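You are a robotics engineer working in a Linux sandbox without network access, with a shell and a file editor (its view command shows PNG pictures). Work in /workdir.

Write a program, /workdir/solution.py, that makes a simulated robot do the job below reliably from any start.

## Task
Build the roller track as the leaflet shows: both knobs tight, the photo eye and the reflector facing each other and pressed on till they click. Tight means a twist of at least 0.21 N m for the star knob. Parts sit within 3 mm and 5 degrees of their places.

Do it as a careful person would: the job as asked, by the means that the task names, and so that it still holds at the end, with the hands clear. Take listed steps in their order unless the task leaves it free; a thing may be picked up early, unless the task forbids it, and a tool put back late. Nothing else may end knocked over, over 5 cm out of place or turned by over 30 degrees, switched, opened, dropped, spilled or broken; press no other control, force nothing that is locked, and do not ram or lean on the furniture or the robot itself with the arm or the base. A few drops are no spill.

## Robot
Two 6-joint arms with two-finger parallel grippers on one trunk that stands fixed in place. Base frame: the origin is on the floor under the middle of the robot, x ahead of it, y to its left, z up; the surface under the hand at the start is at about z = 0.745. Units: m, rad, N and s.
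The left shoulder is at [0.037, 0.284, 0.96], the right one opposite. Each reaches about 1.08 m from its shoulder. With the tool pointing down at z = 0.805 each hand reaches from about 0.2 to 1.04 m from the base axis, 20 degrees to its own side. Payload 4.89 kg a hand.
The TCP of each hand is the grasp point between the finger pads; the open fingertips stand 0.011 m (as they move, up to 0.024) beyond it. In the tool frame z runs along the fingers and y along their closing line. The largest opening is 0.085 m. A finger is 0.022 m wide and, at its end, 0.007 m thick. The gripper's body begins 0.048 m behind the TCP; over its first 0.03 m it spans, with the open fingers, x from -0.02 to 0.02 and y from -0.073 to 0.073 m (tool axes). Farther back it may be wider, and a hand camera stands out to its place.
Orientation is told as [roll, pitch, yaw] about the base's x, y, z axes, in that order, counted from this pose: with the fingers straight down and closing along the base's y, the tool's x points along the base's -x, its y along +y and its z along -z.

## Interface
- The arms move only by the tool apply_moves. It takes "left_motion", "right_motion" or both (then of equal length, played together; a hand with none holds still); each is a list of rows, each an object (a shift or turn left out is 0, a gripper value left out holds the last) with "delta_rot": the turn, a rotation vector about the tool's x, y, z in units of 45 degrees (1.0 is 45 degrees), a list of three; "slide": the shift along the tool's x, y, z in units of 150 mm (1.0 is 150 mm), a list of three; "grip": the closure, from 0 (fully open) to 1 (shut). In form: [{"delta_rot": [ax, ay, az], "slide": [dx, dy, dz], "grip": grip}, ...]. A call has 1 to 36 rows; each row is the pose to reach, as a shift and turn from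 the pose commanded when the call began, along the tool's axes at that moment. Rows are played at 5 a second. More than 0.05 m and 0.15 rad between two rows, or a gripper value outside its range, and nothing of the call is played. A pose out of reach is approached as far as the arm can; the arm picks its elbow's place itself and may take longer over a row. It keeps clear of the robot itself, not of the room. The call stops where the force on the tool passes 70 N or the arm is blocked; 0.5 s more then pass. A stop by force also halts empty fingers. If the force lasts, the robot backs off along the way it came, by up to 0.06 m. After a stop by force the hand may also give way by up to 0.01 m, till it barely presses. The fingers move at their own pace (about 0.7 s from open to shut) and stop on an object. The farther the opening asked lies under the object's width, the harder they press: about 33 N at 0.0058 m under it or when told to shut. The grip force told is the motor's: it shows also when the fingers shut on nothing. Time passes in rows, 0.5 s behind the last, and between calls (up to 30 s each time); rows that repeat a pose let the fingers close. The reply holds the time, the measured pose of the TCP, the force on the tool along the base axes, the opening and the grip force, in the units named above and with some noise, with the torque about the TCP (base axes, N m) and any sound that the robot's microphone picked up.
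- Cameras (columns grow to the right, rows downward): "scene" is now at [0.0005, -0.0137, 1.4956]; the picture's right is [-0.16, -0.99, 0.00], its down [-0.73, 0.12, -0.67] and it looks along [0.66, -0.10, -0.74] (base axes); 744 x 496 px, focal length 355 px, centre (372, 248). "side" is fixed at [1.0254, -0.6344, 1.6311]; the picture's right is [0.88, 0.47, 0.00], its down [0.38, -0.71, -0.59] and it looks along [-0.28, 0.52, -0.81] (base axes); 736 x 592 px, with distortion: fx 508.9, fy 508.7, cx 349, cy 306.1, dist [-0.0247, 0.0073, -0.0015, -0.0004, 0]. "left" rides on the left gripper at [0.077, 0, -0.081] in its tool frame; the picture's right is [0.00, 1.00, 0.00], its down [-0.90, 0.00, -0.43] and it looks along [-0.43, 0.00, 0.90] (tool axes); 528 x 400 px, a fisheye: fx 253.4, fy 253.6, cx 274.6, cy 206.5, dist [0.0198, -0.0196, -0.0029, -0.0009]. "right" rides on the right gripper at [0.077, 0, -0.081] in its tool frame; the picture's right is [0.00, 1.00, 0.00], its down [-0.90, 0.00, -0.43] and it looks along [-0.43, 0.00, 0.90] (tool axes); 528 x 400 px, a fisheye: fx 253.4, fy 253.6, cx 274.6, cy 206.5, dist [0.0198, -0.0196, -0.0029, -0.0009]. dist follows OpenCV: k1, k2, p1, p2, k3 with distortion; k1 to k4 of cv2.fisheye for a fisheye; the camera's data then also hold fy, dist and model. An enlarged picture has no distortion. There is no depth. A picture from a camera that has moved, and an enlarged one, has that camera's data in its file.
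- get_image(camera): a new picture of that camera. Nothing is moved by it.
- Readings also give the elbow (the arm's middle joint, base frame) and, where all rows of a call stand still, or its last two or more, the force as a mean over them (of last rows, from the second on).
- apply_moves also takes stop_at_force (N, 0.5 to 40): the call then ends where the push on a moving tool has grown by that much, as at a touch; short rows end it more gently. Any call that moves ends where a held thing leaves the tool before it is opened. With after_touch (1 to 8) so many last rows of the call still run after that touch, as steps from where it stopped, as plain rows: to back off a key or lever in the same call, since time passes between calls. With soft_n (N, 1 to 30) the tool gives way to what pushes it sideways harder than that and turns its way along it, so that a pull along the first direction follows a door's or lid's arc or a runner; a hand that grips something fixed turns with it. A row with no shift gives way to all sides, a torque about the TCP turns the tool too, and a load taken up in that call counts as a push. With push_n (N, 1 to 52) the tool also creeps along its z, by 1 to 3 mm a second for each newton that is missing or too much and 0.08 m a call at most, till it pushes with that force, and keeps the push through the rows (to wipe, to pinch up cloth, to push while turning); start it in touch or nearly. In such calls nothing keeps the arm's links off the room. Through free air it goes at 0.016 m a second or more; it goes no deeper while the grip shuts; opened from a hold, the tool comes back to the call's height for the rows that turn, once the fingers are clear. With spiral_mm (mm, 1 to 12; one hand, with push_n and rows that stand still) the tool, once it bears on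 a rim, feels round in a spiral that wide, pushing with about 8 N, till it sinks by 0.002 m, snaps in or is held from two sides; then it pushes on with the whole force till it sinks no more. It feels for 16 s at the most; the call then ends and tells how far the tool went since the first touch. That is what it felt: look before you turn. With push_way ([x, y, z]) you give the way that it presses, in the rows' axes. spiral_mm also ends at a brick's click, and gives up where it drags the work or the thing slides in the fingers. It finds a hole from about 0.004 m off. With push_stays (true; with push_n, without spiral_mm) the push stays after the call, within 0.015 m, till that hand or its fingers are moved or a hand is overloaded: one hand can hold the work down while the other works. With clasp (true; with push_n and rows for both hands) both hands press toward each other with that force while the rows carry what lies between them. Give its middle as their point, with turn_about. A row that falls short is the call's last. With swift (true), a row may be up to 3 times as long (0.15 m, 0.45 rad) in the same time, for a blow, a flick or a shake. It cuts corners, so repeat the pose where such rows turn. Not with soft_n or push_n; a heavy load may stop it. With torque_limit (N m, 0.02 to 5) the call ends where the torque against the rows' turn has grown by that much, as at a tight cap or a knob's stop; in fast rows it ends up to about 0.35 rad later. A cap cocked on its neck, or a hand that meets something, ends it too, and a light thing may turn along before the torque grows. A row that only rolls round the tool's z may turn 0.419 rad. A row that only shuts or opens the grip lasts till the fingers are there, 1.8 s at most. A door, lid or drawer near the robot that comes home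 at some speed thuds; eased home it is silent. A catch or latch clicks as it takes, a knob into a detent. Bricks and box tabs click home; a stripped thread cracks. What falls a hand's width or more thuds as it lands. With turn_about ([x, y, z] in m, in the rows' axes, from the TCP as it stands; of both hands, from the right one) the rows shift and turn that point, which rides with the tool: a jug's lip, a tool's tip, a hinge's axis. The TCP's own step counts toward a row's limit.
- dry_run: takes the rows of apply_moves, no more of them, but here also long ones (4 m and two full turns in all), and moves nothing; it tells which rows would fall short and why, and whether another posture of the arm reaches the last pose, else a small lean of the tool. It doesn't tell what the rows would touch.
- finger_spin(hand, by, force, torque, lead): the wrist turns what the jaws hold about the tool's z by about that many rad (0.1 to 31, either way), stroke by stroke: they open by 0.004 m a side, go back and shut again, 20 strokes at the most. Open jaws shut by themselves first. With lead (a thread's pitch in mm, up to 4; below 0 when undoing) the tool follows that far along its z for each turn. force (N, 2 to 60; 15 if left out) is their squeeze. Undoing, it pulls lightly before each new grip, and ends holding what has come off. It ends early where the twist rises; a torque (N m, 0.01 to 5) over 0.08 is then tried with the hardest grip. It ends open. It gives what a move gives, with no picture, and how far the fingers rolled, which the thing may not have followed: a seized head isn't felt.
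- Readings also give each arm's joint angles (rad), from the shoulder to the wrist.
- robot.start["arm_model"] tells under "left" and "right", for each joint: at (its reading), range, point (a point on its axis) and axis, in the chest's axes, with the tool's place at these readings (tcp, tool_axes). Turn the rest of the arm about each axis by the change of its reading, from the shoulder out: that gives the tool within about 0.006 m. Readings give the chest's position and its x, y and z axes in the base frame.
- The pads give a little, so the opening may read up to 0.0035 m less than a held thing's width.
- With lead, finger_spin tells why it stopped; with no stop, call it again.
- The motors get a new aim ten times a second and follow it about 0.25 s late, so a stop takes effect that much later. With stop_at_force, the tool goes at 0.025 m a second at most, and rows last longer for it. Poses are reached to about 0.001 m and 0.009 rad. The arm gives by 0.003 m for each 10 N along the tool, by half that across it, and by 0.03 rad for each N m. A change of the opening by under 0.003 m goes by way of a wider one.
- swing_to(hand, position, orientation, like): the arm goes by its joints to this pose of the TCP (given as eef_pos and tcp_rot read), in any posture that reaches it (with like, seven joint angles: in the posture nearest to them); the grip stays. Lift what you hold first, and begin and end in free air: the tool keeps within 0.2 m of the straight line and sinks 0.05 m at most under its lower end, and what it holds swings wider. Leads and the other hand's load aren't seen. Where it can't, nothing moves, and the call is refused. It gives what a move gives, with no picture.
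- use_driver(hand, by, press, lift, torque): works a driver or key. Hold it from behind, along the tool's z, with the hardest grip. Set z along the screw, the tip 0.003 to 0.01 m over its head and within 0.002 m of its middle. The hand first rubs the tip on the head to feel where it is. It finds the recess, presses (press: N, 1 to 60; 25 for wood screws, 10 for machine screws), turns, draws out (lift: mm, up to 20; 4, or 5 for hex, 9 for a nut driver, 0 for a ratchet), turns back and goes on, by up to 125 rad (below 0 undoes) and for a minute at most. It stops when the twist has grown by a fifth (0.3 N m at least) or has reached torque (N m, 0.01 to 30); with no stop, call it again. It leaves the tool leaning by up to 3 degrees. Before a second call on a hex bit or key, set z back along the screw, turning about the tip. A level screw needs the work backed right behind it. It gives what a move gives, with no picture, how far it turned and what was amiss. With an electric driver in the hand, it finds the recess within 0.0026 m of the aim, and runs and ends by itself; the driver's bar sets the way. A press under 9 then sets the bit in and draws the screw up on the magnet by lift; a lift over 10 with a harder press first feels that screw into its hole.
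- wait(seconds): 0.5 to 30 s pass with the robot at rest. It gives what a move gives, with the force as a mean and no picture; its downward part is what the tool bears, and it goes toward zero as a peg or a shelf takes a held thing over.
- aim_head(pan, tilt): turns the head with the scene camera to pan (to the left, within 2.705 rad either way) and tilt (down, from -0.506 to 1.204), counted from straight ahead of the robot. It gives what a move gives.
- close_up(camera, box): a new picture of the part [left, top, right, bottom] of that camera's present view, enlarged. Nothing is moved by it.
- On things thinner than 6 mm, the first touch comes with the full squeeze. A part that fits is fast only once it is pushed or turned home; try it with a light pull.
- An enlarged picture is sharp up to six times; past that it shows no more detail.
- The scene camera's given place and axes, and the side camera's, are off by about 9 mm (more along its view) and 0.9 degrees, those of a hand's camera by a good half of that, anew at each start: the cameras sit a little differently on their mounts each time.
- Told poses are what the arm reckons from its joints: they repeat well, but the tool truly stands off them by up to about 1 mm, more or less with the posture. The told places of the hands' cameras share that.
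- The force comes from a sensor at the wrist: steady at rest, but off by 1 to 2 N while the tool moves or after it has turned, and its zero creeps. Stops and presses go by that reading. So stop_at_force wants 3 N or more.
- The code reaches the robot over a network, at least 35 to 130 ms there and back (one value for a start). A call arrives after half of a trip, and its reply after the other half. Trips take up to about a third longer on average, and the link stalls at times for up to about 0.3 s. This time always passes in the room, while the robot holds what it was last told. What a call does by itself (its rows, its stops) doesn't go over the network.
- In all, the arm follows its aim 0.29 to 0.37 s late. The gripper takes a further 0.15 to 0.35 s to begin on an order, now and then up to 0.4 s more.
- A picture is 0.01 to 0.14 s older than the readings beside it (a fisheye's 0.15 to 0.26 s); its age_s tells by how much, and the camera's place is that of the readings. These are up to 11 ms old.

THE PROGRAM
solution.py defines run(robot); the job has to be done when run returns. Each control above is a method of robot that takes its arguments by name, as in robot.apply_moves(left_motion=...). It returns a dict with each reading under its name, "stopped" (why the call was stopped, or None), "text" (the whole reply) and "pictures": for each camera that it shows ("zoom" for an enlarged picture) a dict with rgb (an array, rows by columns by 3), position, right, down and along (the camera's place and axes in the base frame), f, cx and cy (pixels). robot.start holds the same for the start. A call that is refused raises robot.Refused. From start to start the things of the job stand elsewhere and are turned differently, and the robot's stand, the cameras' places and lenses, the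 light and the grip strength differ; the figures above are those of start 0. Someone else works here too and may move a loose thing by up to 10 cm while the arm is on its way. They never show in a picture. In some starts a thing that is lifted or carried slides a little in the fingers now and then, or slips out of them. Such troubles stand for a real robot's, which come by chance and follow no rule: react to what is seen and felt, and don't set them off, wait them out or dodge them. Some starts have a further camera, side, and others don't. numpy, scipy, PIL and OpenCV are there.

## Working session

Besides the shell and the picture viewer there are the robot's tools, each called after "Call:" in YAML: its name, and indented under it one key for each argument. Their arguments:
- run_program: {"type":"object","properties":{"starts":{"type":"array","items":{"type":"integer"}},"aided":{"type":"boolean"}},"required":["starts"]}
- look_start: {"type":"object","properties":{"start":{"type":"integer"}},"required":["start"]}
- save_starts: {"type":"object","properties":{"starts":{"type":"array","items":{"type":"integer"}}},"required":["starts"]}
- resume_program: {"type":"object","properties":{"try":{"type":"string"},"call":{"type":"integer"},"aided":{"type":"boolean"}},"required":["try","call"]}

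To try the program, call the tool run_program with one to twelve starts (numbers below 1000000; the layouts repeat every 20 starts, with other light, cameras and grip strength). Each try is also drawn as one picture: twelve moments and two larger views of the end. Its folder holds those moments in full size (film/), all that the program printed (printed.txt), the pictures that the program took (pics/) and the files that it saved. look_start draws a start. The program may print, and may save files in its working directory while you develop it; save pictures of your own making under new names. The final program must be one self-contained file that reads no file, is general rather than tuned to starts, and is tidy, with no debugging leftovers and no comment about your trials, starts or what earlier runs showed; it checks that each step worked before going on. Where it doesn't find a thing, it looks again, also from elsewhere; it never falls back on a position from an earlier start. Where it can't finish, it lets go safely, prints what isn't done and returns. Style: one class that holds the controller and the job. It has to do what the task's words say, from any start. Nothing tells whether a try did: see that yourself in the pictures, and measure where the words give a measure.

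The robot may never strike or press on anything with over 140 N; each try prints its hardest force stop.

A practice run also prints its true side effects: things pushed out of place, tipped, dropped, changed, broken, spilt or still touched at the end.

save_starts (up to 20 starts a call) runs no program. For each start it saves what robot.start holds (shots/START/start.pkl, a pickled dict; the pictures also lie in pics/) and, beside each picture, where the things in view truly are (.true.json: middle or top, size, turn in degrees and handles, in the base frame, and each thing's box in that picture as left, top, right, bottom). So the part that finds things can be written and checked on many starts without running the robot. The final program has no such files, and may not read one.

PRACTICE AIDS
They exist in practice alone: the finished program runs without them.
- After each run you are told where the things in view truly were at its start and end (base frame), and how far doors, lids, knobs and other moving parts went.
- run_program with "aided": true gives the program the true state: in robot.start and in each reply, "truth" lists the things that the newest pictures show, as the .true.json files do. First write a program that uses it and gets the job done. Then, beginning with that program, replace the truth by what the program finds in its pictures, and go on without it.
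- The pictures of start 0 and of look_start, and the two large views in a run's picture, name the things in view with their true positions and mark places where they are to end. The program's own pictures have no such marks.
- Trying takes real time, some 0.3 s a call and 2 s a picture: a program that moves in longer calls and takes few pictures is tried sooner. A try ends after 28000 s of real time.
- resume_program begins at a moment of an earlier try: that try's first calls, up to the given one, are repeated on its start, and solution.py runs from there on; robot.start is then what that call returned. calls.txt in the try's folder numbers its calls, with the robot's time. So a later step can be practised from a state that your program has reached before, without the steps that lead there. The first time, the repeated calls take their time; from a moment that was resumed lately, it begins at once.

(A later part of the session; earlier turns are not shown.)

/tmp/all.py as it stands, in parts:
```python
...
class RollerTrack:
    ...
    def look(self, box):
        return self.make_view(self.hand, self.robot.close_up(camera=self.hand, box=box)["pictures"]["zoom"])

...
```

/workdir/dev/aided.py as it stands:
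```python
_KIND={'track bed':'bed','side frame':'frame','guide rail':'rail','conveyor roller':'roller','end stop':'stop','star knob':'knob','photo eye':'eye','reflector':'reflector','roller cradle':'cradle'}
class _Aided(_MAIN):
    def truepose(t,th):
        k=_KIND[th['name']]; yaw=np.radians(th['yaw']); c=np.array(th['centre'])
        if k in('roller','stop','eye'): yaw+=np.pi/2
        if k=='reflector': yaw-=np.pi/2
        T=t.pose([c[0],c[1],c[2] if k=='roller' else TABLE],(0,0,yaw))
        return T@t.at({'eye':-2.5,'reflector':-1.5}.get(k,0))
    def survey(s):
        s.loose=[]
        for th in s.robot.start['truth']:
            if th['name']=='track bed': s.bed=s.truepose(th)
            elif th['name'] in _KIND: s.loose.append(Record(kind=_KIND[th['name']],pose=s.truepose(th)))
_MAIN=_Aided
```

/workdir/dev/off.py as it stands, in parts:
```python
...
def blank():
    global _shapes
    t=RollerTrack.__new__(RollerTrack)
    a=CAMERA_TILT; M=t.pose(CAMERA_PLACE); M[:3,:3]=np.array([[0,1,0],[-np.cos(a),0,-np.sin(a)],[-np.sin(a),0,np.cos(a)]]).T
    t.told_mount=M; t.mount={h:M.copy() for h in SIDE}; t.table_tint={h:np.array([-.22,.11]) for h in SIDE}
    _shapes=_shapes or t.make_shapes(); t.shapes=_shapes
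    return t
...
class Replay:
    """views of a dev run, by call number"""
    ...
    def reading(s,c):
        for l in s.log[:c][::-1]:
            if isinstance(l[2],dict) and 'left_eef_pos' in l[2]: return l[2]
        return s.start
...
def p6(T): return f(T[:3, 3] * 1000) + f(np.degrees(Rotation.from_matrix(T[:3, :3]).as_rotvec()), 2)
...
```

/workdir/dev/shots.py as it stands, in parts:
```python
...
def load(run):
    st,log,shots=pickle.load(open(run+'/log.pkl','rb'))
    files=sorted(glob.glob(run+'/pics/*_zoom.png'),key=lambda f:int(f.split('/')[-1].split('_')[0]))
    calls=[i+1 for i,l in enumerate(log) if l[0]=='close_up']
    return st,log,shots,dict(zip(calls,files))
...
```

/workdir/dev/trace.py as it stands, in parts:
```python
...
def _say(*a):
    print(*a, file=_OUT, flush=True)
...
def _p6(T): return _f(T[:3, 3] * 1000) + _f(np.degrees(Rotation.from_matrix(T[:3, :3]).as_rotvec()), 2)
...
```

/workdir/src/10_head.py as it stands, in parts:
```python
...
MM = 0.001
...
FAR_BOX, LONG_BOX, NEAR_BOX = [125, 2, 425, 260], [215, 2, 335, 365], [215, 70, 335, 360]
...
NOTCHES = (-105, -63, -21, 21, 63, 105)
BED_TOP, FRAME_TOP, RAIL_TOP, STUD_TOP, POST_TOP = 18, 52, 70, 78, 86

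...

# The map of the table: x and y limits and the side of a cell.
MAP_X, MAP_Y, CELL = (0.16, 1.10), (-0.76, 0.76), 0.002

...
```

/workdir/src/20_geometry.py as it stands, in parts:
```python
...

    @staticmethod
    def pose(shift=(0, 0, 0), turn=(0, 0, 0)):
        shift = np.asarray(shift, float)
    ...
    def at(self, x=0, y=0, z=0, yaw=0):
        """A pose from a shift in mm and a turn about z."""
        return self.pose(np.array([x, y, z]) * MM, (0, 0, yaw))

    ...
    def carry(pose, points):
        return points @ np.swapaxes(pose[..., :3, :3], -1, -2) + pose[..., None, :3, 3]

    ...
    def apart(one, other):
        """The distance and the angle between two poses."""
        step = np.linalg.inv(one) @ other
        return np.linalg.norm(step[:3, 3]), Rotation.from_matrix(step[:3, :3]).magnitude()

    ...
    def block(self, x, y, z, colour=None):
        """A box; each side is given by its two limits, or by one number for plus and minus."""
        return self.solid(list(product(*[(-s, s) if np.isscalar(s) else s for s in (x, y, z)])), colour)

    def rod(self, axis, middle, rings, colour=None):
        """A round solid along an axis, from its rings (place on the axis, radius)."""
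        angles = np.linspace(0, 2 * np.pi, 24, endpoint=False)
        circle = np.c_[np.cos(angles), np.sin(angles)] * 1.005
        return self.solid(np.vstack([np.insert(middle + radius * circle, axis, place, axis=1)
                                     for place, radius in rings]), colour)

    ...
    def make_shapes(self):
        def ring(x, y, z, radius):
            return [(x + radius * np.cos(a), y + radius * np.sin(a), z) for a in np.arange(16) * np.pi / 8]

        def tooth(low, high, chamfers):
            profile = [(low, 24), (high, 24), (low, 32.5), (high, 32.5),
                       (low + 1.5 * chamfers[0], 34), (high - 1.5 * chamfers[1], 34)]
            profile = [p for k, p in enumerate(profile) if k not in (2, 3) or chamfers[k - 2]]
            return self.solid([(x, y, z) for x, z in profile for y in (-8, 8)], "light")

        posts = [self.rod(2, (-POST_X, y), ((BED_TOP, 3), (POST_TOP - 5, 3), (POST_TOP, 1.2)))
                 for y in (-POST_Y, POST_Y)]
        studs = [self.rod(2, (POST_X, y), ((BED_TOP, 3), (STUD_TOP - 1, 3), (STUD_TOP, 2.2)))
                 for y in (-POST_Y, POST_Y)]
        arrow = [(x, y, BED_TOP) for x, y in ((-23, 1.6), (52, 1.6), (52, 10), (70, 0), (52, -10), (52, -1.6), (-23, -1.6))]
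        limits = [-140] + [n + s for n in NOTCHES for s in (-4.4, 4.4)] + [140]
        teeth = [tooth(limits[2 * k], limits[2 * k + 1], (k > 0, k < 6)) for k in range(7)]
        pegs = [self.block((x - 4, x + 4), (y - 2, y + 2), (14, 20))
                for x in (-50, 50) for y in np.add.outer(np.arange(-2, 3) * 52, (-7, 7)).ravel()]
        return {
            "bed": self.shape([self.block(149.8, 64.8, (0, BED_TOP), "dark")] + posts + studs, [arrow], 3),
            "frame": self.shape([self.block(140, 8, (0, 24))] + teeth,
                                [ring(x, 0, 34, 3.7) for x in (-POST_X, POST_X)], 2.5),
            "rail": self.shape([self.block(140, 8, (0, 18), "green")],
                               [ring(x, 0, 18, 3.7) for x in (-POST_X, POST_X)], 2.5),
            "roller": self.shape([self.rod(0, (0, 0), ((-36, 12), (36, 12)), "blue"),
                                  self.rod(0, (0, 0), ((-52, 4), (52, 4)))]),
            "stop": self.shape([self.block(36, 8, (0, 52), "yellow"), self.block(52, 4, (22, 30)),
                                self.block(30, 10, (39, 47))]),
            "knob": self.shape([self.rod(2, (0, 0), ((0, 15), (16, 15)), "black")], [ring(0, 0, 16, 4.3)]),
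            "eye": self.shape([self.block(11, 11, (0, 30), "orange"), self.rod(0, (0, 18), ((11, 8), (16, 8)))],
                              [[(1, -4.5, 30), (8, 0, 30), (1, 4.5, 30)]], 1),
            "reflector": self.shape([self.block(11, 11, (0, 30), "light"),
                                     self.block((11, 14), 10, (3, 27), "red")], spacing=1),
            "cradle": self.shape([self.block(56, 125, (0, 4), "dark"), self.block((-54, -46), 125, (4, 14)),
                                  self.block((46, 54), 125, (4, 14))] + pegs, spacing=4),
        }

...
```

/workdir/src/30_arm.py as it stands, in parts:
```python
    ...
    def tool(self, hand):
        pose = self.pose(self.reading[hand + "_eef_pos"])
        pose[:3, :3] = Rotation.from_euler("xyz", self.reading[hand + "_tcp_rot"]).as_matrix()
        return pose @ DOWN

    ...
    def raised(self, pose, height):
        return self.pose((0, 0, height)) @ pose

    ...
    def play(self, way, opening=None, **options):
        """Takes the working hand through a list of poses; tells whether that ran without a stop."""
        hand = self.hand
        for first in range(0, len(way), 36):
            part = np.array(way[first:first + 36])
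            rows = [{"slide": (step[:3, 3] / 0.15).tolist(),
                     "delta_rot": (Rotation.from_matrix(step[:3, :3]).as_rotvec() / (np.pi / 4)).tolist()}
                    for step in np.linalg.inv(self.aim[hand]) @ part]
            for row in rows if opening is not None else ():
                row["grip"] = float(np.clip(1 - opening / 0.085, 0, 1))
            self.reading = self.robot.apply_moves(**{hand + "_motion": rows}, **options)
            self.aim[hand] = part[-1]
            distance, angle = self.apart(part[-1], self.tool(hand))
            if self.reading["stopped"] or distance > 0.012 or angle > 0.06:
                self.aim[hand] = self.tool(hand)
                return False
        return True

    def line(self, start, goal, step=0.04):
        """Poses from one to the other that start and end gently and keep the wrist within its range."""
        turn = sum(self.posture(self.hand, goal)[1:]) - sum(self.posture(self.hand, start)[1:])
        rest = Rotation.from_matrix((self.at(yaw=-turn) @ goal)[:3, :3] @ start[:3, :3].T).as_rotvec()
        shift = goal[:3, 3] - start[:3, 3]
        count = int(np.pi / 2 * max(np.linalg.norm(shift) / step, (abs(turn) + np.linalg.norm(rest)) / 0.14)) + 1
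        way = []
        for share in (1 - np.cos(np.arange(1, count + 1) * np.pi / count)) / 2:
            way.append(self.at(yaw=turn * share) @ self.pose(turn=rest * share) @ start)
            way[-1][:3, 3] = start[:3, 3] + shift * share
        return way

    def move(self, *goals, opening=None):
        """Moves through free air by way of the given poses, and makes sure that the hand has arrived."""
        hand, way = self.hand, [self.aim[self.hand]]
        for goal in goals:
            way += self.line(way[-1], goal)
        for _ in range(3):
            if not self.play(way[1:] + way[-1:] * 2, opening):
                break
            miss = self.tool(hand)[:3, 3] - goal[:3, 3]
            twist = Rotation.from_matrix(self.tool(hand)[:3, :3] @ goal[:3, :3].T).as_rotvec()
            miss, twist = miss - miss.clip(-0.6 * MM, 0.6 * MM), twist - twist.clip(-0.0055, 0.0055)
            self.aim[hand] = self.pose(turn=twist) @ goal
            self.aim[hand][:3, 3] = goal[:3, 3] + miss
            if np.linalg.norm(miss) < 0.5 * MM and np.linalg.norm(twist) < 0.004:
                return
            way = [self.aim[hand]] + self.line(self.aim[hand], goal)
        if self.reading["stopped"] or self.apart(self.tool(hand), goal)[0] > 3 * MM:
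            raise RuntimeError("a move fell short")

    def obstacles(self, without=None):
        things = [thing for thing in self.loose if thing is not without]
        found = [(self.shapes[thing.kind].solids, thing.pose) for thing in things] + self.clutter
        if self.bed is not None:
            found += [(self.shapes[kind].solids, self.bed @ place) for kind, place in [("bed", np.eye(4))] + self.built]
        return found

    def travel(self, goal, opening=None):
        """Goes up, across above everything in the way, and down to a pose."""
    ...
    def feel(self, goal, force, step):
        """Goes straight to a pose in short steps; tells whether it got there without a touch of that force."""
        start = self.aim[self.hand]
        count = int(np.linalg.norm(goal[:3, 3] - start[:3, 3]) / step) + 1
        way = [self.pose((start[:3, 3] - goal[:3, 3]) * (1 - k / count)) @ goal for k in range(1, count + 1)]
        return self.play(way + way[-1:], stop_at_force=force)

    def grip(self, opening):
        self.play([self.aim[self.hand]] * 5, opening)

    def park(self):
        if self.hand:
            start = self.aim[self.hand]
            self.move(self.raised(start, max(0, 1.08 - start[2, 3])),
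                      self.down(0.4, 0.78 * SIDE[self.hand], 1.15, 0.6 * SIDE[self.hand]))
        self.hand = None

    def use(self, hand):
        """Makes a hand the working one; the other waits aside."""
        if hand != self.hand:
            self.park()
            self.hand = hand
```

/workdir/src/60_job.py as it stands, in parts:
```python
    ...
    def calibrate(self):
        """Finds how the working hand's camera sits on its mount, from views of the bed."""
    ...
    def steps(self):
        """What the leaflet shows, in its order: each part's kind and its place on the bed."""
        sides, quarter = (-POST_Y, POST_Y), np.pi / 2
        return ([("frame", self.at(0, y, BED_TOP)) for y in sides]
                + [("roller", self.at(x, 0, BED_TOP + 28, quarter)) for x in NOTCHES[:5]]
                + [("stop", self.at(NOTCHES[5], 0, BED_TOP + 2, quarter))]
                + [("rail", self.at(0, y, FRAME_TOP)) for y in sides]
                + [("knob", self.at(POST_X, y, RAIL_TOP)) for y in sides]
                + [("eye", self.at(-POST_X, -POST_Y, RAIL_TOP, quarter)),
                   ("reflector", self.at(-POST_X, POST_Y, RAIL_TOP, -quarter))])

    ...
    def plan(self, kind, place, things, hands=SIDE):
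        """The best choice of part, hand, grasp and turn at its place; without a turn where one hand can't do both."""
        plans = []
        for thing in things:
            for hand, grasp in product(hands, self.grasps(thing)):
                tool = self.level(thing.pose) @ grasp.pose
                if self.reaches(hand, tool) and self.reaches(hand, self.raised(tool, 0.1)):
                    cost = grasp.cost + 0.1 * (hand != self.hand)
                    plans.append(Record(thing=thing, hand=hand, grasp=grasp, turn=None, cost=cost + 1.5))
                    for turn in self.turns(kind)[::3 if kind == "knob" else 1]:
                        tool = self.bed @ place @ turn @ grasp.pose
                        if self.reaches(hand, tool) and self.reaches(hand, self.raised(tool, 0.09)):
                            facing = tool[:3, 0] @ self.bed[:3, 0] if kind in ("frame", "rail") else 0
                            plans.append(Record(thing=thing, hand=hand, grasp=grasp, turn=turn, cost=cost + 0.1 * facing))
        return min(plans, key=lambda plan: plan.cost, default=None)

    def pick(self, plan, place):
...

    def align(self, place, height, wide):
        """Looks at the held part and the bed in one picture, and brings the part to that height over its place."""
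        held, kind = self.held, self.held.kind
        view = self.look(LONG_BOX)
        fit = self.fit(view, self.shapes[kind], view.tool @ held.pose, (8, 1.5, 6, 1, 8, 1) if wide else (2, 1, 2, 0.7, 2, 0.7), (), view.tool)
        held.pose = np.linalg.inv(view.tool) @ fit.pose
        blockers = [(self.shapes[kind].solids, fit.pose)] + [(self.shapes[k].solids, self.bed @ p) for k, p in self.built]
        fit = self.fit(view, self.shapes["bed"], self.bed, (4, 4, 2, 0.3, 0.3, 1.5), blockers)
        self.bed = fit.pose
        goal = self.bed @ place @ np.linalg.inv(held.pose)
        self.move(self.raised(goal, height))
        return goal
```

View /tmp/m.png

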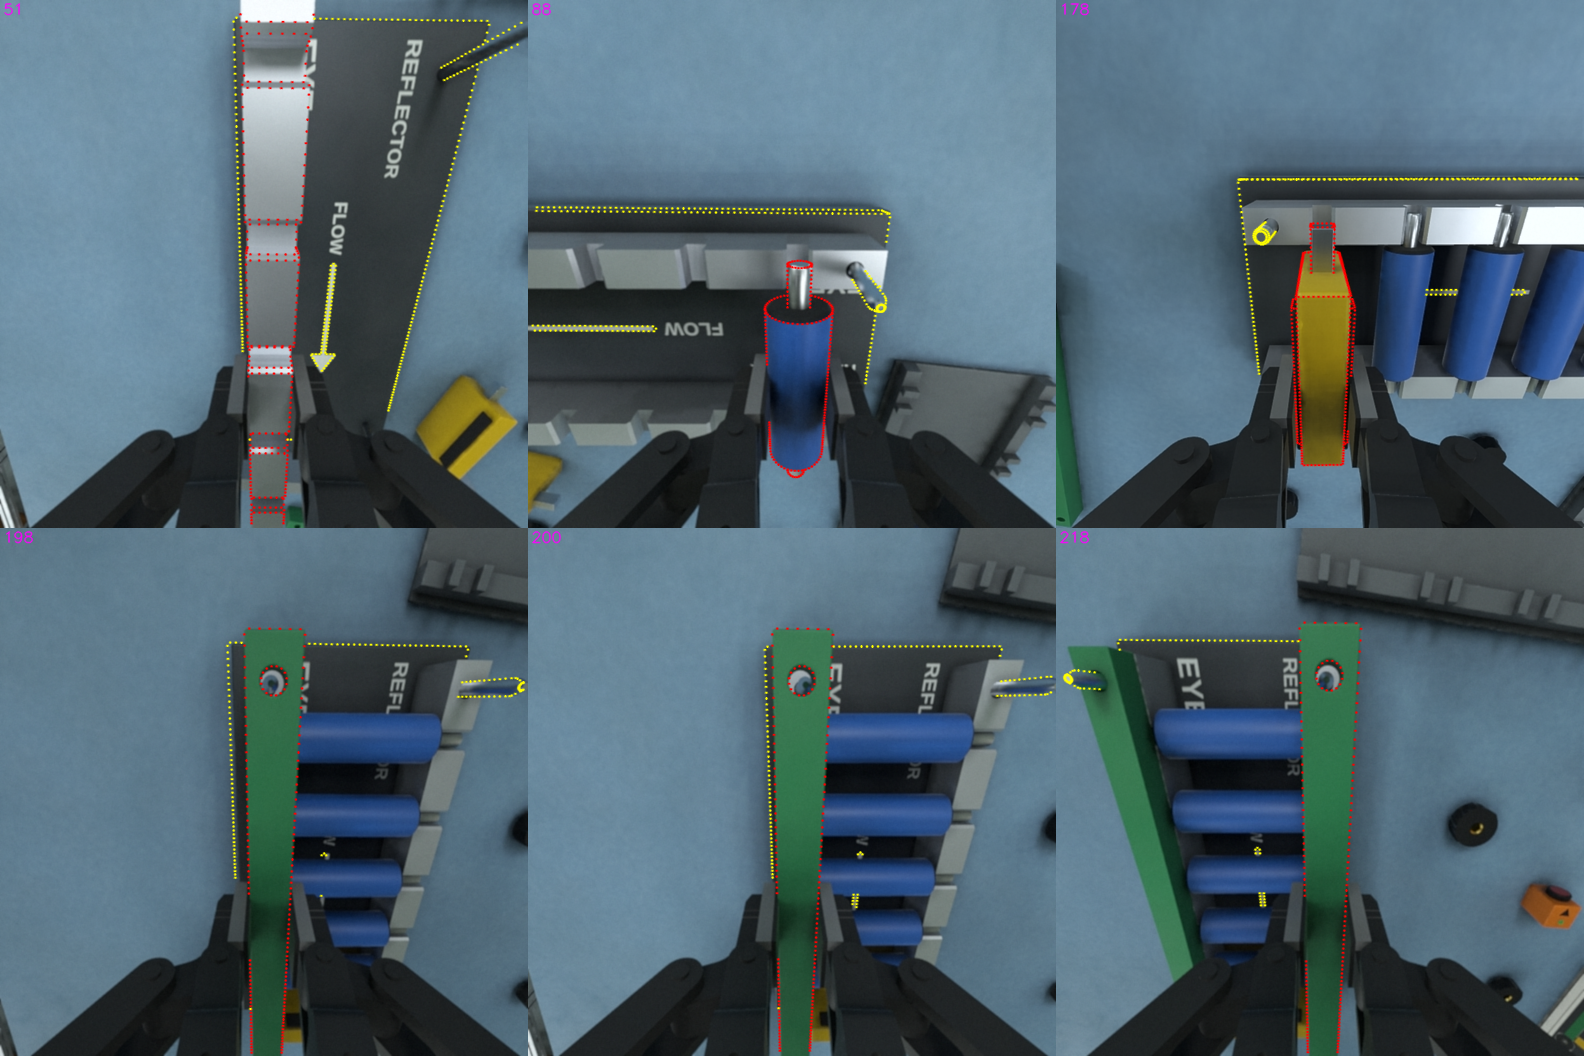

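```bash
cd /workdir && python3 - <<'E'
p='src/10_head.py'; s=open(p).read()
s=s.replace('18, 52, 70, 78, 86','18, 52, 70, 77.2, 86')
open(p,'w').write(s)
p='src/20_geometry.py'; s=open(p).read()
s=s.replace('((BED_TOP, 3), (POST_TOP - 5, 3), (POST_TOP, 1.2))','((BED_TOP, 2.85), (POST_TOP - 4.5, 2.85), (POST_TOP, 1.3))')
s=s.replace('((BED_TOP, 3), (STUD_TOP - 1, 3), (STUD_TOP, 2.2))','((BED_TOP, 2.9), (STUD_TOP - 1, 2.9), (STUD_TOP, 2.3))')
s=s.replace('''        arrow = [(x, y, BED_TOP) for x, y in ((-23, 1.6), (52, 1.6), (52, 10), (70, 0), (52, -10), (52, -1.6), (-23, -1.6))]''',
'''        arrow = [(x, y, BED_TOP) for x, y in (
            (-23.5, 1.6), (52, 1.6), (52, 10.5), (70.5, 0), (52, -10.5), (52, -1.6), (-23.5, -1.6))]''')
a=s.index('            "stop": self.shape('); b=s.index('            "cradle": self.shape(')
s=s[:a]+'''            "stop": self.shape([self.block(36.3, 8, (0, 52), "yellow"), self.block(52, 3.9, (24, 32)),
                                self.block(30, 10, (41, 51))]),
            "knob": self.shape([self.rod(2, (0, 0), ((4, 15.1), (16, 15.1)), "black"),
                                self.rod(2, (0, 0), ((0, 7), (4, 7)))], [ring(0, 0, 16, 4.4)]),
            "eye": self.shape([self.block(11, 11, (0, 30), "orange"), self.rod(0, (0, 17.3), ((11, 8.2), (16, 8.2)))],
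                              [[(1.7, -4.2, 30), (9, 0, 30), (1.7, 4.2, 30)]], 1),
            "reflector": self.shape([self.block(11, 11, (0, 30), "light"),
                                     self.block((11, 14), 10, (1, 29), "red")], spacing=1),
'''+s[b:]
s=s.replace('''    @staticmethod
    def inside(solids, points):''','''    def joined(self, parts):
        """One model from several (kind, pose)."""
        def moved(rows, pose):
            return rows @ pose[:3, :3].T + np.eye(rows.shape[1], 1) * pose[:3, 3]

        parts = [(self.shapes[kind], pose) for kind, pose in parts]
        solids = [Record(corners=self.carry(pose, solid.corners), planes=solid.planes @ np.linalg.inv(pose))
                  for shape, pose in parts for solid in shape.solids]
        return Record(solids=solids, middle=parts[0][0].middle,
                      edges=np.vstack([moved(shape.edges, pose) for shape, pose in parts]),
                      skin=np.vstack([moved(shape.skin, pose) for shape, pose in parts]),
                      colours=np.concatenate([shape.colours for shape, _ in parts]))

    @staticmethod
    def inside(solids, points):''')
open(p,'w').write(s)

p='src/30_arm.py'; s=open(p).read()
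a=s.index('            self.aim[hand] = part[-1]'); b=s.index('    def line(')
s=s[:a]+'''            start, self.aim[hand], tool = self.aim[hand], part[-1], self.tool(hand)
            distance, angle = self.apart(part[-1], tool)
            if self.reading["stopped"] or distance > 0.02 or angle > 0.08:
                run = part[-1, :3, 3] - start[:3, 3]
                straight = "stop_at_force" in options and self.apart(start, part[-1])[1] < 0.001
                share = (tool[:3, 3] - start[:3, 3]) @ run / (run @ run + 1e-12)
                self.aim[hand] = self.pose(run * share) @ start if straight else tool
                return False
        return True

'''+s[b:]
a=s.index('        for _ in range(3):\n            if not self.play(way[1:]'); b=s.index('        if self.reading["stopped"] or self.apart(self.tool(hand), goal)')
s=s[:a]+'''        for _ in range(3):
            if not self.play(way[1:] + way[-1:] * 2, opening):
                break
            miss = self.tool(hand)[:3, 3] - goal[:3, 3]
            twist = Rotation.from_matrix(self.tool(hand)[:3, :3] @ goal[:3, :3].T).as_rotvec()
            miss, twist = miss - miss.clip(-0.6 * MM, 0.6 * MM), twist - twist.clip(-0.006, 0.006)
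            self.aim[hand] = self.pose(turn=twist) @ goal
            self.aim[hand][:3, 3] = goal[:3, 3] + miss
            if np.linalg.norm(miss) < 0.7 * MM and np.linalg.norm(twist) < 0.004:
                return
            way = [self.aim[hand]] + self.line(self.aim[hand], goal)
'''+s[b:]
s=s.replace('''        if self.bed is not None:
            found += [(self.shapes[kind].solids, self.bed @ place) for kind, place in [("bed", np.eye(4))] + self.built]
        return found
''','''        return found if self.bed is None else found + [(self.track().solids, self.bed)]

    def track(self):
        return self.joined([("bed", np.eye(4))] + self.built)
''')
open(p,'w').write(s)

p='src/60_job.py'; s=open(p).read()
s=s.replace('self.at(NOTCHES[5], 0, BED_TOP + 2, quarter)','self.at(NOTCHES[5], 0, BED_TOP, quarter)').replace('cost=cost + 0.1 * facing','cost=cost - 0.25 * facing')
s=s[:s.index('    def align(')]+'''    def look_at_held(self, view):
        held = self.held
        fit = self.fit(view, self.shapes[held.kind], view.tool @ held.pose, (8, 1.5, 6, 1, 8, 1), (), view.tool)
        if not fit or fit.edge < 0.3:
            raise RuntimeError("the part is not in the fingers")
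        held.pose = np.linalg.inv(view.tool) @ fit.pose
        return fit.pose

    def look_at_bed(self, view, blockers):
        fit = self.fit(view, self.track(), self.bed, (4, 4, 2, 0.3, 0.3, 1.5), blockers)
        if not fit or fit.edge < 0.3:
            raise RuntimeError("the bed is not where it was seen")
        self.bed = fit.pose

    def insert(self, place):
        """Lowers the held part into its place; tells whether it went all the way."""
        kind = self.held.kind
        entry, vantage = DROPS[kind]
        over = self.at(y=-place[1, 3] / MM if kind in ("frame", "rail") else 0, z=vantage) @ place
        self.travel(self.bed @ over @ np.linalg.inv(self.held.pose))
        view = self.look(LONG_BOX)
        self.look_at_bed(view, [(self.shapes[kind].solids, self.look_at_held(view))])
        goal = self.bed @ place @ np.linalg.inv(self.held.pose)

        def above(height):
            return self.raised(goal, height * MM)

        self.move(above(entry + 8))
        self.feel(above(entry + 2), 6, 2 * MM)
        if entry > 20 and self.feel(above(entry - 14), 4, 2 * MM):
            self.feel(above(5), 8, 4 * MM)
        if not self.reading["stopped"]:
            self.feel(above(-3), 5, 1.5 * MM)
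        return (self.tool(self.hand)[2, 3] - goal[2, 3]) / MM

    def release(self):
        self.grip(self.reading[self.hand + "_opening"] + 8 * MM)
        self.held = None

    def check(self, kind, place):
        self.move(self.raised(self.aim[self.hand], 0.07))
        view = self.look(FAR_BOX)
        self.look_at_bed(view, [(self.shapes[kind].solids, self.bed @ place)])
        fit = self.fit(view, self.shapes[kind], self.bed @ place, (4, 4, 4, 1, 2, 3), self.obstacles(), self.bed @ place)
        self.built.append((kind, place))
'''
open(p,'w').write(s)
p='src/10_head.py'; s=open(p).read()
s=s.replace('''
# The map of the table''','''# How high over its seat a part first meets the track, and how high it is held while the camera looks (mm).
DROPS = {"frame": (68, 82), "rail": (34, 48), "roller": (14, 32), "stop": (34, 48),
         "knob": (7, 45), "eye": (16, 55), "reflector": (16, 55)}

# The map of the table''')
open(p,'w').write(s)
E
cat > dev/exp1.py <<'E'
class _Exp(_MAIN):
    def run(s):
        s.survey()
        for h in ('left','right'):
            s.use(h); s.calibrate(); _say('mount',_p6(np.linalg.inv(s.told_mount)@s.mount[h]),'bed',_p6(s.bed))
        for kind,place in s.steps():
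            plan=s.plan(kind,place,[t for t in s.loose if t.kind==kind])
            _say('plan',kind,plan.hand,_p6(plan.thing.pose),_p6(plan.grasp.pose),plan.grasp.opening,plan.cost,plan.turn is None)
            s.pick(plan,place); place=place@plan.turn
            if kind in ('roller','knob'): s.held.pose=np.linalg.inv(plan.grasp.pose)
            left=s.insert(place); _say('LEFT',kind,round(left,1),'held',_p6(np.linalg.inv(plan.grasp.pose@s.held.pose)))
            if kind=='knob':
                s.look(NEAR_BOX)
                for k in range(3):
                    s.reading=s.robot.finger_spin(hand=s.hand,by=25,force=15,torque=0.3,lead=1.0); s.aim[s.hand]=s.tool(s.hand); s.look(NEAR_BOX)
                s.held=None
            else:
                if kind in('eye','reflector'):
                    for k in range(8):
                        s.play([s.raised(s.aim[s.hand],-MM*j) for j in (.5,1,1,1)])
                    s.look(NEAR_BOX)
                s.release()
            s.check(kind,place)
        s.park()
_MAIN=_Exp
E
python3 dev/build.py dev aided.py exp1.py; cat > /tmp/a.py <<'E'
exec(open('/workdir/dev/off.py').read())
t=blank(); R=Replay('010_start0'); t.mount,t.bed=pickle.load(open('/tmp/cal0b.pkl','rb')); B=t.bed
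st=t.steps()
for c,n in ((88,2),(110,3),(178,7),(198,8),(200,8),(218,9)):
    t.built=st[:n]; v=R.view(t,c); t0=time.time(); t.bed=B; t.look_at_bed(v,[]); print(c,p6(np.linalg.inv(B)@t.bed),time.time()-t0)
E
python3 /tmp/a.py
```

```text
786 lines
88 (0.4 0.5 0.4)(-0.10 -0.01 0.07) 0.24799561500549316
110 (-0.6 0.2 0.5)(-0.19 -0.09 0.14) 0.33838438987731934
178 (0.4 0.1 0.4)(-0.05 -0.06 0.09) 0.39131951332092285
198 (0.4 0.3 0.4)(0.01 0.05 -0.08) 0.6075913906097412
200 (0.4 0.1 0.9)(-0.02 0.03 0.01) 0.4788203239440918
218 (0.5 -1.5 -0.7)(-0.01 -0.03 -0.17) 0.6674404144287109
```

Call:
run_program:
  starts: [0,1,2,3]
  aided: true

```text
start 0: the program ran to its end; ended at 396 s after 168 calls; force stops 0; side effects: none; picture: runs/011_start0/film.png
truly, at the start (base frame, m): track bed middle [0.609, -0.052, 0.788], turned -80.0 degrees; side frame middle [0.672, -0.247, 0.762], turned 3.0 degrees; guide rail middle [0.779, -0.355, 0.754], turned -6.0 degrees; side frame middle [0.793, -0.298, 0.762], turned -4.0 degrees; guide rail middle [0.699, -0.483, 0.754], turned -158.0 degrees; conveyor roller middle [0.644, 0.34, 0.757], turned -84.0 degrees; conveyor roller middle [0.683, 0.182, 0.763], turned 2.0 degrees; conveyor roller middle [0.735, 0.184, 0.763], turned 2.0 degrees; conveyor roller middle [0.787, 0.186, 0.763], turned 2.0 degrees; conveyor roller middle [0.875, 0.286, 0.757], turned 165.0 degrees; end stop middle [0.755, -0.151, 0.771], turned -10.0 degrees; star knob middle [0.757, 0.012, 0.753], turned 167.0 degrees; star knob middle [0.861, -0.156, 0.753], turned 152.0 degrees; photo eye middle [0.845, -0.041, 0.76], turned 4.0 degrees; reflector middle [0.843, 0.075, 0.76], turned 78.0 degrees; roller cradle middle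 [0.735, 0.184, 0.755], turned -88.0 degrees
truly, at the end (base frame, m): track bed middle [0.609, -0.052, 0.788], turned -80.0 degrees; side frame middle [0.655, -0.045, 0.78], turned 99.0 degrees; guide rail middle [0.564, -0.061, 0.806], turned 99.0 degrees; side frame middle [0.564, -0.06, 0.78], turned 99.0 degrees; guide rail middle [0.758, -0.559, 0.754], turned -144.0 degrees; conveyor roller middle [0.599, 0.009, 0.791], turned -81.0 degrees; conveyor roller middle [0.593, 0.051, 0.791], turned -80.0 degrees; conveyor roller middle [0.612, -0.073, 0.791], turned -80.0 degrees; conveyor roller middle [0.62, -0.115, 0.791], turned -81.0 degrees; conveyor roller middle [0.606, -0.033, 0.791], turned -81.0 degrees; end stop middle [0.626, -0.157, 0.789], turned -81.0 degrees; star knob middle [0.757, 0.012, 0.753], turned 167.0 degrees; star knob middle [0.861, -0.156, 0.753], turned 152.0 degrees; photo eye middle [0.845, -0.041, 0.76], turned 4.0 degrees; reflector middle [0.843, 0.075, 0.76], turned 78.0 degrees; fuse box middle [0.611, -0.865, 0.748], turned -88.0 degrees
CRASH ^^^^^
  File "solution.py", line 730, in method
    try: return getattr(super(_Dev, s), name)(*a, **k)
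                ~~~~~~~~~~~~~~~~~~~~~~~~~~~~~^^^^^^^^^
  File "solution.py", line 638, in pick
    raise RuntimeError("the part is not in the fingers")
RuntimeError: the part is not in the fingers

start 1: the program ran to its end; ended at 9 s after 5 calls; force stops 1, the hardest at 91 N; side effects: none; picture: runs/011_start1/film.png
truly, at the start (base frame, m): track bed middle [0.494, -0.109, 0.788], turned 9.0 degrees; side frame middle [0.69, -0.458, 0.762], turned 165.0 degrees; guide rail middle [0.619, -0.299, 0.754], turned 0.0 degrees; side frame middle [0.668, -0.247, 0.762], turned 0.0 degrees; guide rail middle [0.662, -0.369, 0.754], turned -6.0 degrees; conveyor roller middle [0.628, 0.061, 0.757], turned 37.0 degrees; conveyor roller middle [0.553, 0.451, 0.757], turned 71.0 degrees; conveyor roller middle [0.454, 0.1, 0.757], turned 53.0 degrees; conveyor roller middle [0.441, 0.166, 0.757], turned -81.0 degrees; conveyor roller middle [0.813, 0.168, 0.76], turned 9.0 degrees; end stop middle [0.771, -0.058, 0.771], turned -147.0 degrees; star knob middle [0.799, 0.075, 0.753], turned 160.0 degrees; star knob middle [0.738, 0.076, 0.753], turned -42.0 degrees; photo eye middle [0.535, 0.164, 0.76], turned -31.0 degrees; reflector middle [0.957, 0.275, 0.76], turned 127.0 degrees; roller cradle middle [0.686, 0.258, 0.755], turned -90.0 degrees
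truly, at the end (base frame, m): track bed middle [0.494, -0.109, 0.788], turned 9.0 degrees; side frame middle [0.69, -0.458, 0.762], turned 165.0 degrees; guide rail middle [0.619, -0.299, 0.754], turned 0.0 degrees; side frame middle [0.668, -0.247, 0.762], turned 0.0 degrees; guide rail middle [0.662, -0.369, 0.754], turned -6.0 degrees; conveyor roller middle [0.628, 0.061, 0.757], turned 37.0 degrees; conveyor roller middle [0.553, 0.451, 0.757], turned 71.0 degrees; conveyor roller middle [0.454, 0.1, 0.757], turned 53.0 degrees; conveyor roller middle [0.441, 0.166, 0.757], turned -81.0 degrees; conveyor roller middle [0.813, 0.168, 0.76], turned 9.0 degrees; end stop middle [0.771, -0.058, 0.771], turned -147.0 degrees; star knob middle [0.799, 0.075, 0.753], turned 160.0 degrees; star knob middle [0.738, 0.076, 0.753], turned -42.0 degrees; photo eye middle [0.535, 0.164, 0.76], turned -31.0 degrees; reflector middle [0.957, 0.275, 0.76], turned 127.0 degrees; roller cradle middle [0.686, 0.258, 0.755], turned -90.0 degrees
CRASH , opening=0.085)
    ~~~~~~~~~~~^^^^^^^^^^^^^^^^^^^^^
  File "solution.py", line 317, in travel
    self.move(*ends, goal, opening=opening)
    ~~~~~~~~~^^^^^^^^^^^^^^^^^^^^^^^^^^^^^^
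  File "solution.py", line 296, in move
    raise RuntimeError("a move fell short")
RuntimeError: a move fell short

start 2: the program ran to its end; ended at 190 s after 71 calls; force stops 0; side effects: none; picture: runs/011_start2/film.png
truly, at the start (base frame, m): track bed middle [0.43, 0.034, 0.788], turned 7.0 degrees; side frame middle [0.58, -0.128, 0.762], turned 6.0 degrees; guide rail middle [0.556, -0.233, 0.754], turned 3.0 degrees; side frame middle [0.621, -0.187, 0.762], turned 1.0 degrees; guide rail middle [0.58, -0.383, 0.754], turned 170.0 degrees; conveyor roller middle [0.41, 0.186, 0.757], turned -177.0 degrees; conveyor roller middle [0.277, 0.412, 0.757], turned 153.0 degrees; conveyor roller middle [0.586, 0.308, 0.763], turned 0.0 degrees; conveyor roller middle [0.523, 0.459, 0.757], turned -101.0 degrees; conveyor roller middle [0.69, 0.308, 0.763], turned 0.0 degrees; end stop middle [0.627, 0.158, 0.771], turned -106.0 degrees; star knob middle [0.755, 0.331, 0.753], turned 17.0 degrees; star knob middle [0.65, 0.021, 0.753], turned -143.0 degrees; photo eye middle [0.638, -0.05, 0.76], turned -109.0 degrees; reflector middle [0.737, 0.152, 0.76], turned -28.0 degrees; red lens middle [0.568, 0.565, 0.761], turned -90.0 degrees
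truly, at the end (base frame, m): track bed middle [0.43, 0.034, 0.788], turned 7.0 degrees; side frame middle [0.436, -0.012, 0.78], turned -173.0 degrees; guide rail middle [0.556, -0.233, 0.754], turned 3.0 degrees; side frame middle [0.425, 0.08, 0.78], turned -173.0 degrees; guide rail middle [0.58, -0.383, 0.754], turned 170.0 degrees; conveyor roller middle [0.326, 0.021, 0.791], turned 7.0 degrees; conveyor roller middle [0.277, 0.412, 0.757], turned 153.0 degrees; conveyor roller middle [0.586, 0.308, 0.763], turned 0.0 degrees; conveyor roller middle [0.523, 0.459, 0.757], turned -101.0 degrees; conveyor roller middle [0.69, 0.308, 0.763], turned 0.0 degrees; end stop middle [0.627, 0.158, 0.771], turned -106.0 degrees; star knob middle [0.755, 0.331, 0.753], turned 17.0 degrees; star knob middle [0.65, 0.021, 0.753], turned -143.0 degrees; photo eye middle [0.638, -0.05, 0.76], turned -109.0 degrees; reflector middle [0.737, 0.152, 0.76], turned -28.0 degrees; roller cradle middle [0.586, 0.308, 0.755], turned -90.0 degrees
CRASH ^^^^^^^^^^^^^^^^^^^^^^^^^^^^^^^^^^^^^^^^^^^^^^^^^^^^^
  File "solution.py", line 317, in travel
    self.move(*ends, goal, opening=opening)
    ~~~~~~~~~^^^^^^^^^^^^^^^^^^^^^^^^^^^^^^
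  File "solution.py", line 296, in move
    raise RuntimeError("a move fell short")
RuntimeError: a move fell short

start 3: the program ran to its end; ended at 6 s after 3 calls; force stops 0; side effects: none; picture: runs/011_start3/film.png
truly, at the start (base frame, m): track bed middle [0.52, -0.006, 0.788], turned -89.0 degrees; side frame middle [0.582, -0.199, 0.762], turned 1.0 degrees; guide rail middle [0.551, -0.296, 0.754], turned -180.0 degrees; side frame middle [0.56, -0.239, 0.762], turned -2.0 degrees; guide rail middle [0.709, -0.437, 0.754], turned 135.0 degrees; conveyor roller middle [0.323, 0.138, 0.757], turned 113.0 degrees; conveyor roller middle [0.39, 0.303, 0.759], turned 68.0 degrees; conveyor roller middle [0.566, 0.287, 0.761], turned 59.0 degrees; conveyor roller middle [0.788, 0.276, 0.757], turned 80.0 degrees; conveyor roller middle [0.772, 0.376, 0.757], turned 119.0 degrees; end stop middle [0.651, 0.034, 0.771], turned 6.0 degrees; star knob middle [0.64, -0.087, 0.753], turned -58.0 degrees; star knob middle [0.707, 0.032, 0.753], turned 10.0 degrees; photo eye middle [0.656, 0.133, 0.76], turned 32.0 degrees; reflector middle [0.415, 0.126, 0.76], turned 118.0 degrees; green lens middle [0.651, 0.515, 0.761], turned -90.0 degrees
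truly, at the end (base frame, m): track bed middle [0.52, -0.006, 0.788], turned -89.0 degrees; side frame middle [0.582, -0.199, 0.762], turned 1.0 degrees; guide rail middle [0.551, -0.296, 0.754], turned -180.0 degrees; side frame middle [0.56, -0.239, 0.762], turned -2.0 degrees; guide rail middle [0.709, -0.437, 0.754], turned 135.0 degrees; conveyor roller middle [0.323, 0.138, 0.757], turned 113.0 degrees; conveyor roller middle [0.39, 0.303, 0.759], turned 68.0 degrees; conveyor roller middle [0.566, 0.287, 0.761], turned 59.0 degrees; conveyor roller middle [0.788, 0.276, 0.757], turned 80.0 degrees; conveyor roller middle [0.772, 0.376, 0.757], turned 119.0 degrees; end stop middle [0.651, 0.034, 0.771], turned 6.0 degrees; star knob middle [0.64, -0.087, 0.753], turned -58.0 degrees; star knob middle [0.707, 0.032, 0.753], turned 10.0 degrees; photo eye middle [0.656, 0.133, 0.76], turned 32.0 degrees; reflector middle [0.415, 0.126, 0.76], turned 118.0 degrees; roller track leaflet middle [0.86, 0.009, 0.878], turned -90.0 degrees
CRASH , opening=0.085)
    ~~~~~~~~~~~^^^^^^^^^^^^^^^^^^^^^
  File "solution.py", line 317, in travel
    self.move(*ends, goal, opening=opening)
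    ~~~~~~~~~^^^^^^^^^^^^^^^^^^^^^^^^^^^^^^
  File "solution.py", line 296, in move
    raise RuntimeError("a move fell short")
RuntimeError: a move fell short
```

```bash
cd /workdir; for s in 1 3; do echo == $s; grep -v '^  File\|^    [a-z~^]' runs/011_start$s/dev.txt | cut -c1-330 | head -12; done; echo == 2; grep -v '^  File' runs/011_start2/dev.txt | grep -B8 -m1 '^!' | cut -c1-300; grep -B12 -m1 Traceback runs/011_start2/dev.txt | cut -c1-300 | tail -8; echo == 0; grep -B22 -m1 '^!' runs/011_start0/dev.txt | cut -c1-200; grep LEFT runs/011_start[02]/dev.txt
```

```text
== 1
> calibrate t=0
  #1 l   (524.6 -7.9 275.9) F(-0.3 4.5 3.6) T(-0.38 -0.04 0.01) o85.3 g0 
  #2 l   (524.9 -7.9 275.9) F(-0.8 4.9 4.2) T(-0.42 -0.06 -0.04) o85.3 g0 
  #3 l   (524.4 -8.0 275.9) F(-0.3 5.0 4.0) T(-0.41 -0.09 0.02) o85.3 g0 
  #5 l   (527.5 -35.2 274.2) F(-0.8 7.2 0.8) T(-0.33 -0.05 -0.02) o84.5 g0 stops so far: 1, the hardest at 91 N | stopped in row 6 (right hand): the force on the tool passed its limit at 91 N (the readings are from after the stop) (hand on the other arm); the commanded pose is now the measured one
! calibrate RuntimeError('a move fell short')
Traceback (most recent call last):
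RuntimeError: a move fell short

== 3
> calibrate t=0
  #1 l   (550.1 93.8 274.9) F(0.0 0.0 0.2) T(0.00 0.01 0.03) o85.3 g0 
  #3 l   (551.7 -17.1 273.3) F(1.9 37.4 -6.4) T(-4.13 0.23 0.03) o85.3 g0 
! calibrate RuntimeError('a move fell short')
Traceback (most recent call last):
RuntimeError: a move fell short

real 6 s cpu 0 s calls 3
== 2
  #68 r   (325.6 22.3 58.8) F(0.8 -0.5 -0.1) T(0.05 0.12 -0.01) o31.3 g0 
> check roller  t=184
  #69 r   (325.6 21.7 128.9) F(-0.5 -0.1 -1.2) T(0.00 -0.04 -0.03) o31.3 g0 
    fit track d(-0.2 -0.6 0.1)(-0.01 0.03 0.03) e0.70 c0.97 n1038
    fit roller d(-0.3 0.1 -1.4)(0.02 0.24 -0.27) e0.66 c0.68 n204
plan roller right (277.0 412.0 757.0)(-0.00 -0.00 -117.00) (0.0 0.0 15.8)(180.00 -0.00 0.00) 0.038 0.0012726338013398079 False
> pick   t=186
  #71 r   (295.6 268.8 129.6) F(-0.2 -0.2 -0.5) T(0.02 -0.02 -0.03) o38.3 g0 
! pick RuntimeError('a move fell short')
  #69 r   (325.6 21.7 128.9) F(-0.5 -0.1 -1.2) T(0.00 -0.04 -0.03) o31.3 g0 
    fit track d(-0.2 -0.6 0.1)(-0.01 0.03 0.03) e0.70 c0.97 n1038
    fit roller d(-0.3 0.1 -1.4)(0.02 0.24 -0.27) e0.66 c0.68 n204
plan roller right (277.0 412.0 757.0)(-0.00 -0.00 -117.00) (0.0 0.0 15.8)(180.00 -0.00 0.00) 0.038 0.0012726338013398079 False
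> pick   t=186
  #71 r   (295.6 268.8 129.6) F(-0.2 -0.2 -0.5) T(0.02 -0.02 -0.03) o38.3 g0 
! pick RuntimeError('a move fell short')
Traceback (most recent call last):
== 0
    fit rail d(0.6 -0.2 -0.9)(0.00 0.57 0.20) e0.74 c0.94 n167
    fit track d(0.0 -0.1 0.1)(0.04 -0.04 0.04) e0.60 c0.91 n1366
  #154 r   (571.2 -103.6 125.8) F(1.9 -0.5 -3.3) T(0.06 0.35 -0.04) o16.0 g33 
  #155 r  {'stop_at_force': 6} (571.2 -103.9 118.7) F(-0.3 -0.8 0.1) T(0.07 -0.06 -0.01) o16.0 g32 
  #156 r  {'stop_at_force': 4} (571.1 -103.6 103.0) F(0.4 0.4 -0.3) T(-0.02 0.05 0.00) o16.0 g33 
  #157 r  {'stop_at_force': 8} (571.0 -103.2 87.6) F(-0.6 0.1 -0.9) T(0.04 -0.06 -0.01) o16.0 g33 
  #158 r  {'stop_at_force': 5} (571.1 -103.4 81.6) F(0.1 0.7 -0.6) T(-0.05 0.01 -0.01) o16.0 g33 stopped in row 7 (right hand): the force on the tool changed by as much as was asked; the commanded pos
LEFT rail -1.3 held (-1.7 -0.3 1.0)(-0.06 -0.60 -0.11)
  #159 r   (571.1 -103.4 81.6) F(0.3 0.5 -0.4) T(-0.06 0.05 0.01) o23.9 g0 
> check rail  t=373
  #160 r   (571.0 -102.6 151.9) F(0.1 1.0 -0.1) T(-0.14 0.02 -0.01) o23.9 g0 
    fit track d(0.7 -1.0 1.4)(0.07 -0.08 0.10) e0.64 c0.83 n1527
    fit rail d(0.4 -0.6 -0.5)(0.01 0.04 -0.02) e0.85 c1.00 n176
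plan rail right (699.0 -483.0 745.0)(-0.00 -0.00 -158.00) (-42.0 0.0 29.6)(0.00 180.00 0.00) 0.03 -0.24872736619866004 False
> pick   t=375
  #162 r   (701.6 -384.8 171.4) F(-2.8 3.0 3.1) T(-0.44 -0.53 0.10) o30.0 g0 
  #163 r   (738.9 -466.2 171.2) F(-4.0 3.3 2.6) T(-0.49 -0.73 0.12) o30.0 g0 
  #164 r   (738.7 -467.3 170.3) F(-3.9 3.4 2.8) T(-0.49 -0.72 0.12) o30.0 g0 
    fit rail d(0.9 -0.2 0.3)(0.00 0.03 0.53) e0.72 c1.00 n260
  #166 r   (737.5 -467.1 65.7) F(-4.0 3.6 3.2) T(-0.52 -0.72 0.11) o30.0 g0 
  #167 r  {'stop_at_force': 8} (737.7 -467.2 30.6) F(0.3 -0.1 0.2) T(0.01 0.05 0.00) o30.0 g0 
  #168 r   (737.7 -467.2 30.6) F(0.1 0.2 0.1) T(-0.02 0.03 -0.02) o0.0 g26 
! pick RuntimeError('the part is not in the fingers')
runs/011_start0/dev.txt:LEFT frame 0.3 held (-0.0 -0.2 0.0)(0.07 -0.42 -0.05)
runs/011_start0/dev.txt:LEFT frame 0.4 held (-0.6 -0.4 0.6)(-0.36 -0.41 -0.07)
runs/011_start0/dev.txt:LEFT roller 11.7 held (-2.6 -0.4 1.0)(-0.09 1.28 0.12)
runs/011_start0/dev.txt:LEFT roller 0.6 held (0.7 -0.1 -0.9)(0.07 -0.79 0.06)
runs/011_start0/dev.txt:LEFT roller 0.5 held (0.2 -0.2 0.3)(0.03 -0.81 -0.03)
runs/011_start0/dev.txt:LEFT roller 0.2 held (1.1 -0.2 -3.0)(0.01 -0.67 -0.04)
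runs/011_start0/dev.txt:LEFT roller -0.5 held (0.4 -0.1 -2.2)(0.12 -0.68 0.03)
runs/011_start0/dev.txt:LEFT stop -1.1 held (0.6 0.0 -0.0)(0.21 -0.47 -0.05)
runs/011_start0/dev.txt:LEFT rail -1.3 held (-1.7 -0.3 1.0)(-0.06 -0.60 -0.11)
runs/011_start2/dev.txt:LEFT frame 42.0 held (-0.3 0.5 -0.3)(0.09 -0.19 0.15)
runs/011_start2/dev.txt:LEFT frame -0.2 held (-1.6 0.5 0.7)(-0.09 0.32 0.32)
runs/011_start2/dev.txt:LEFT roller -1.8 held (-0.4 0.4 -0.7)(-0.04 0.38 0.18)
```

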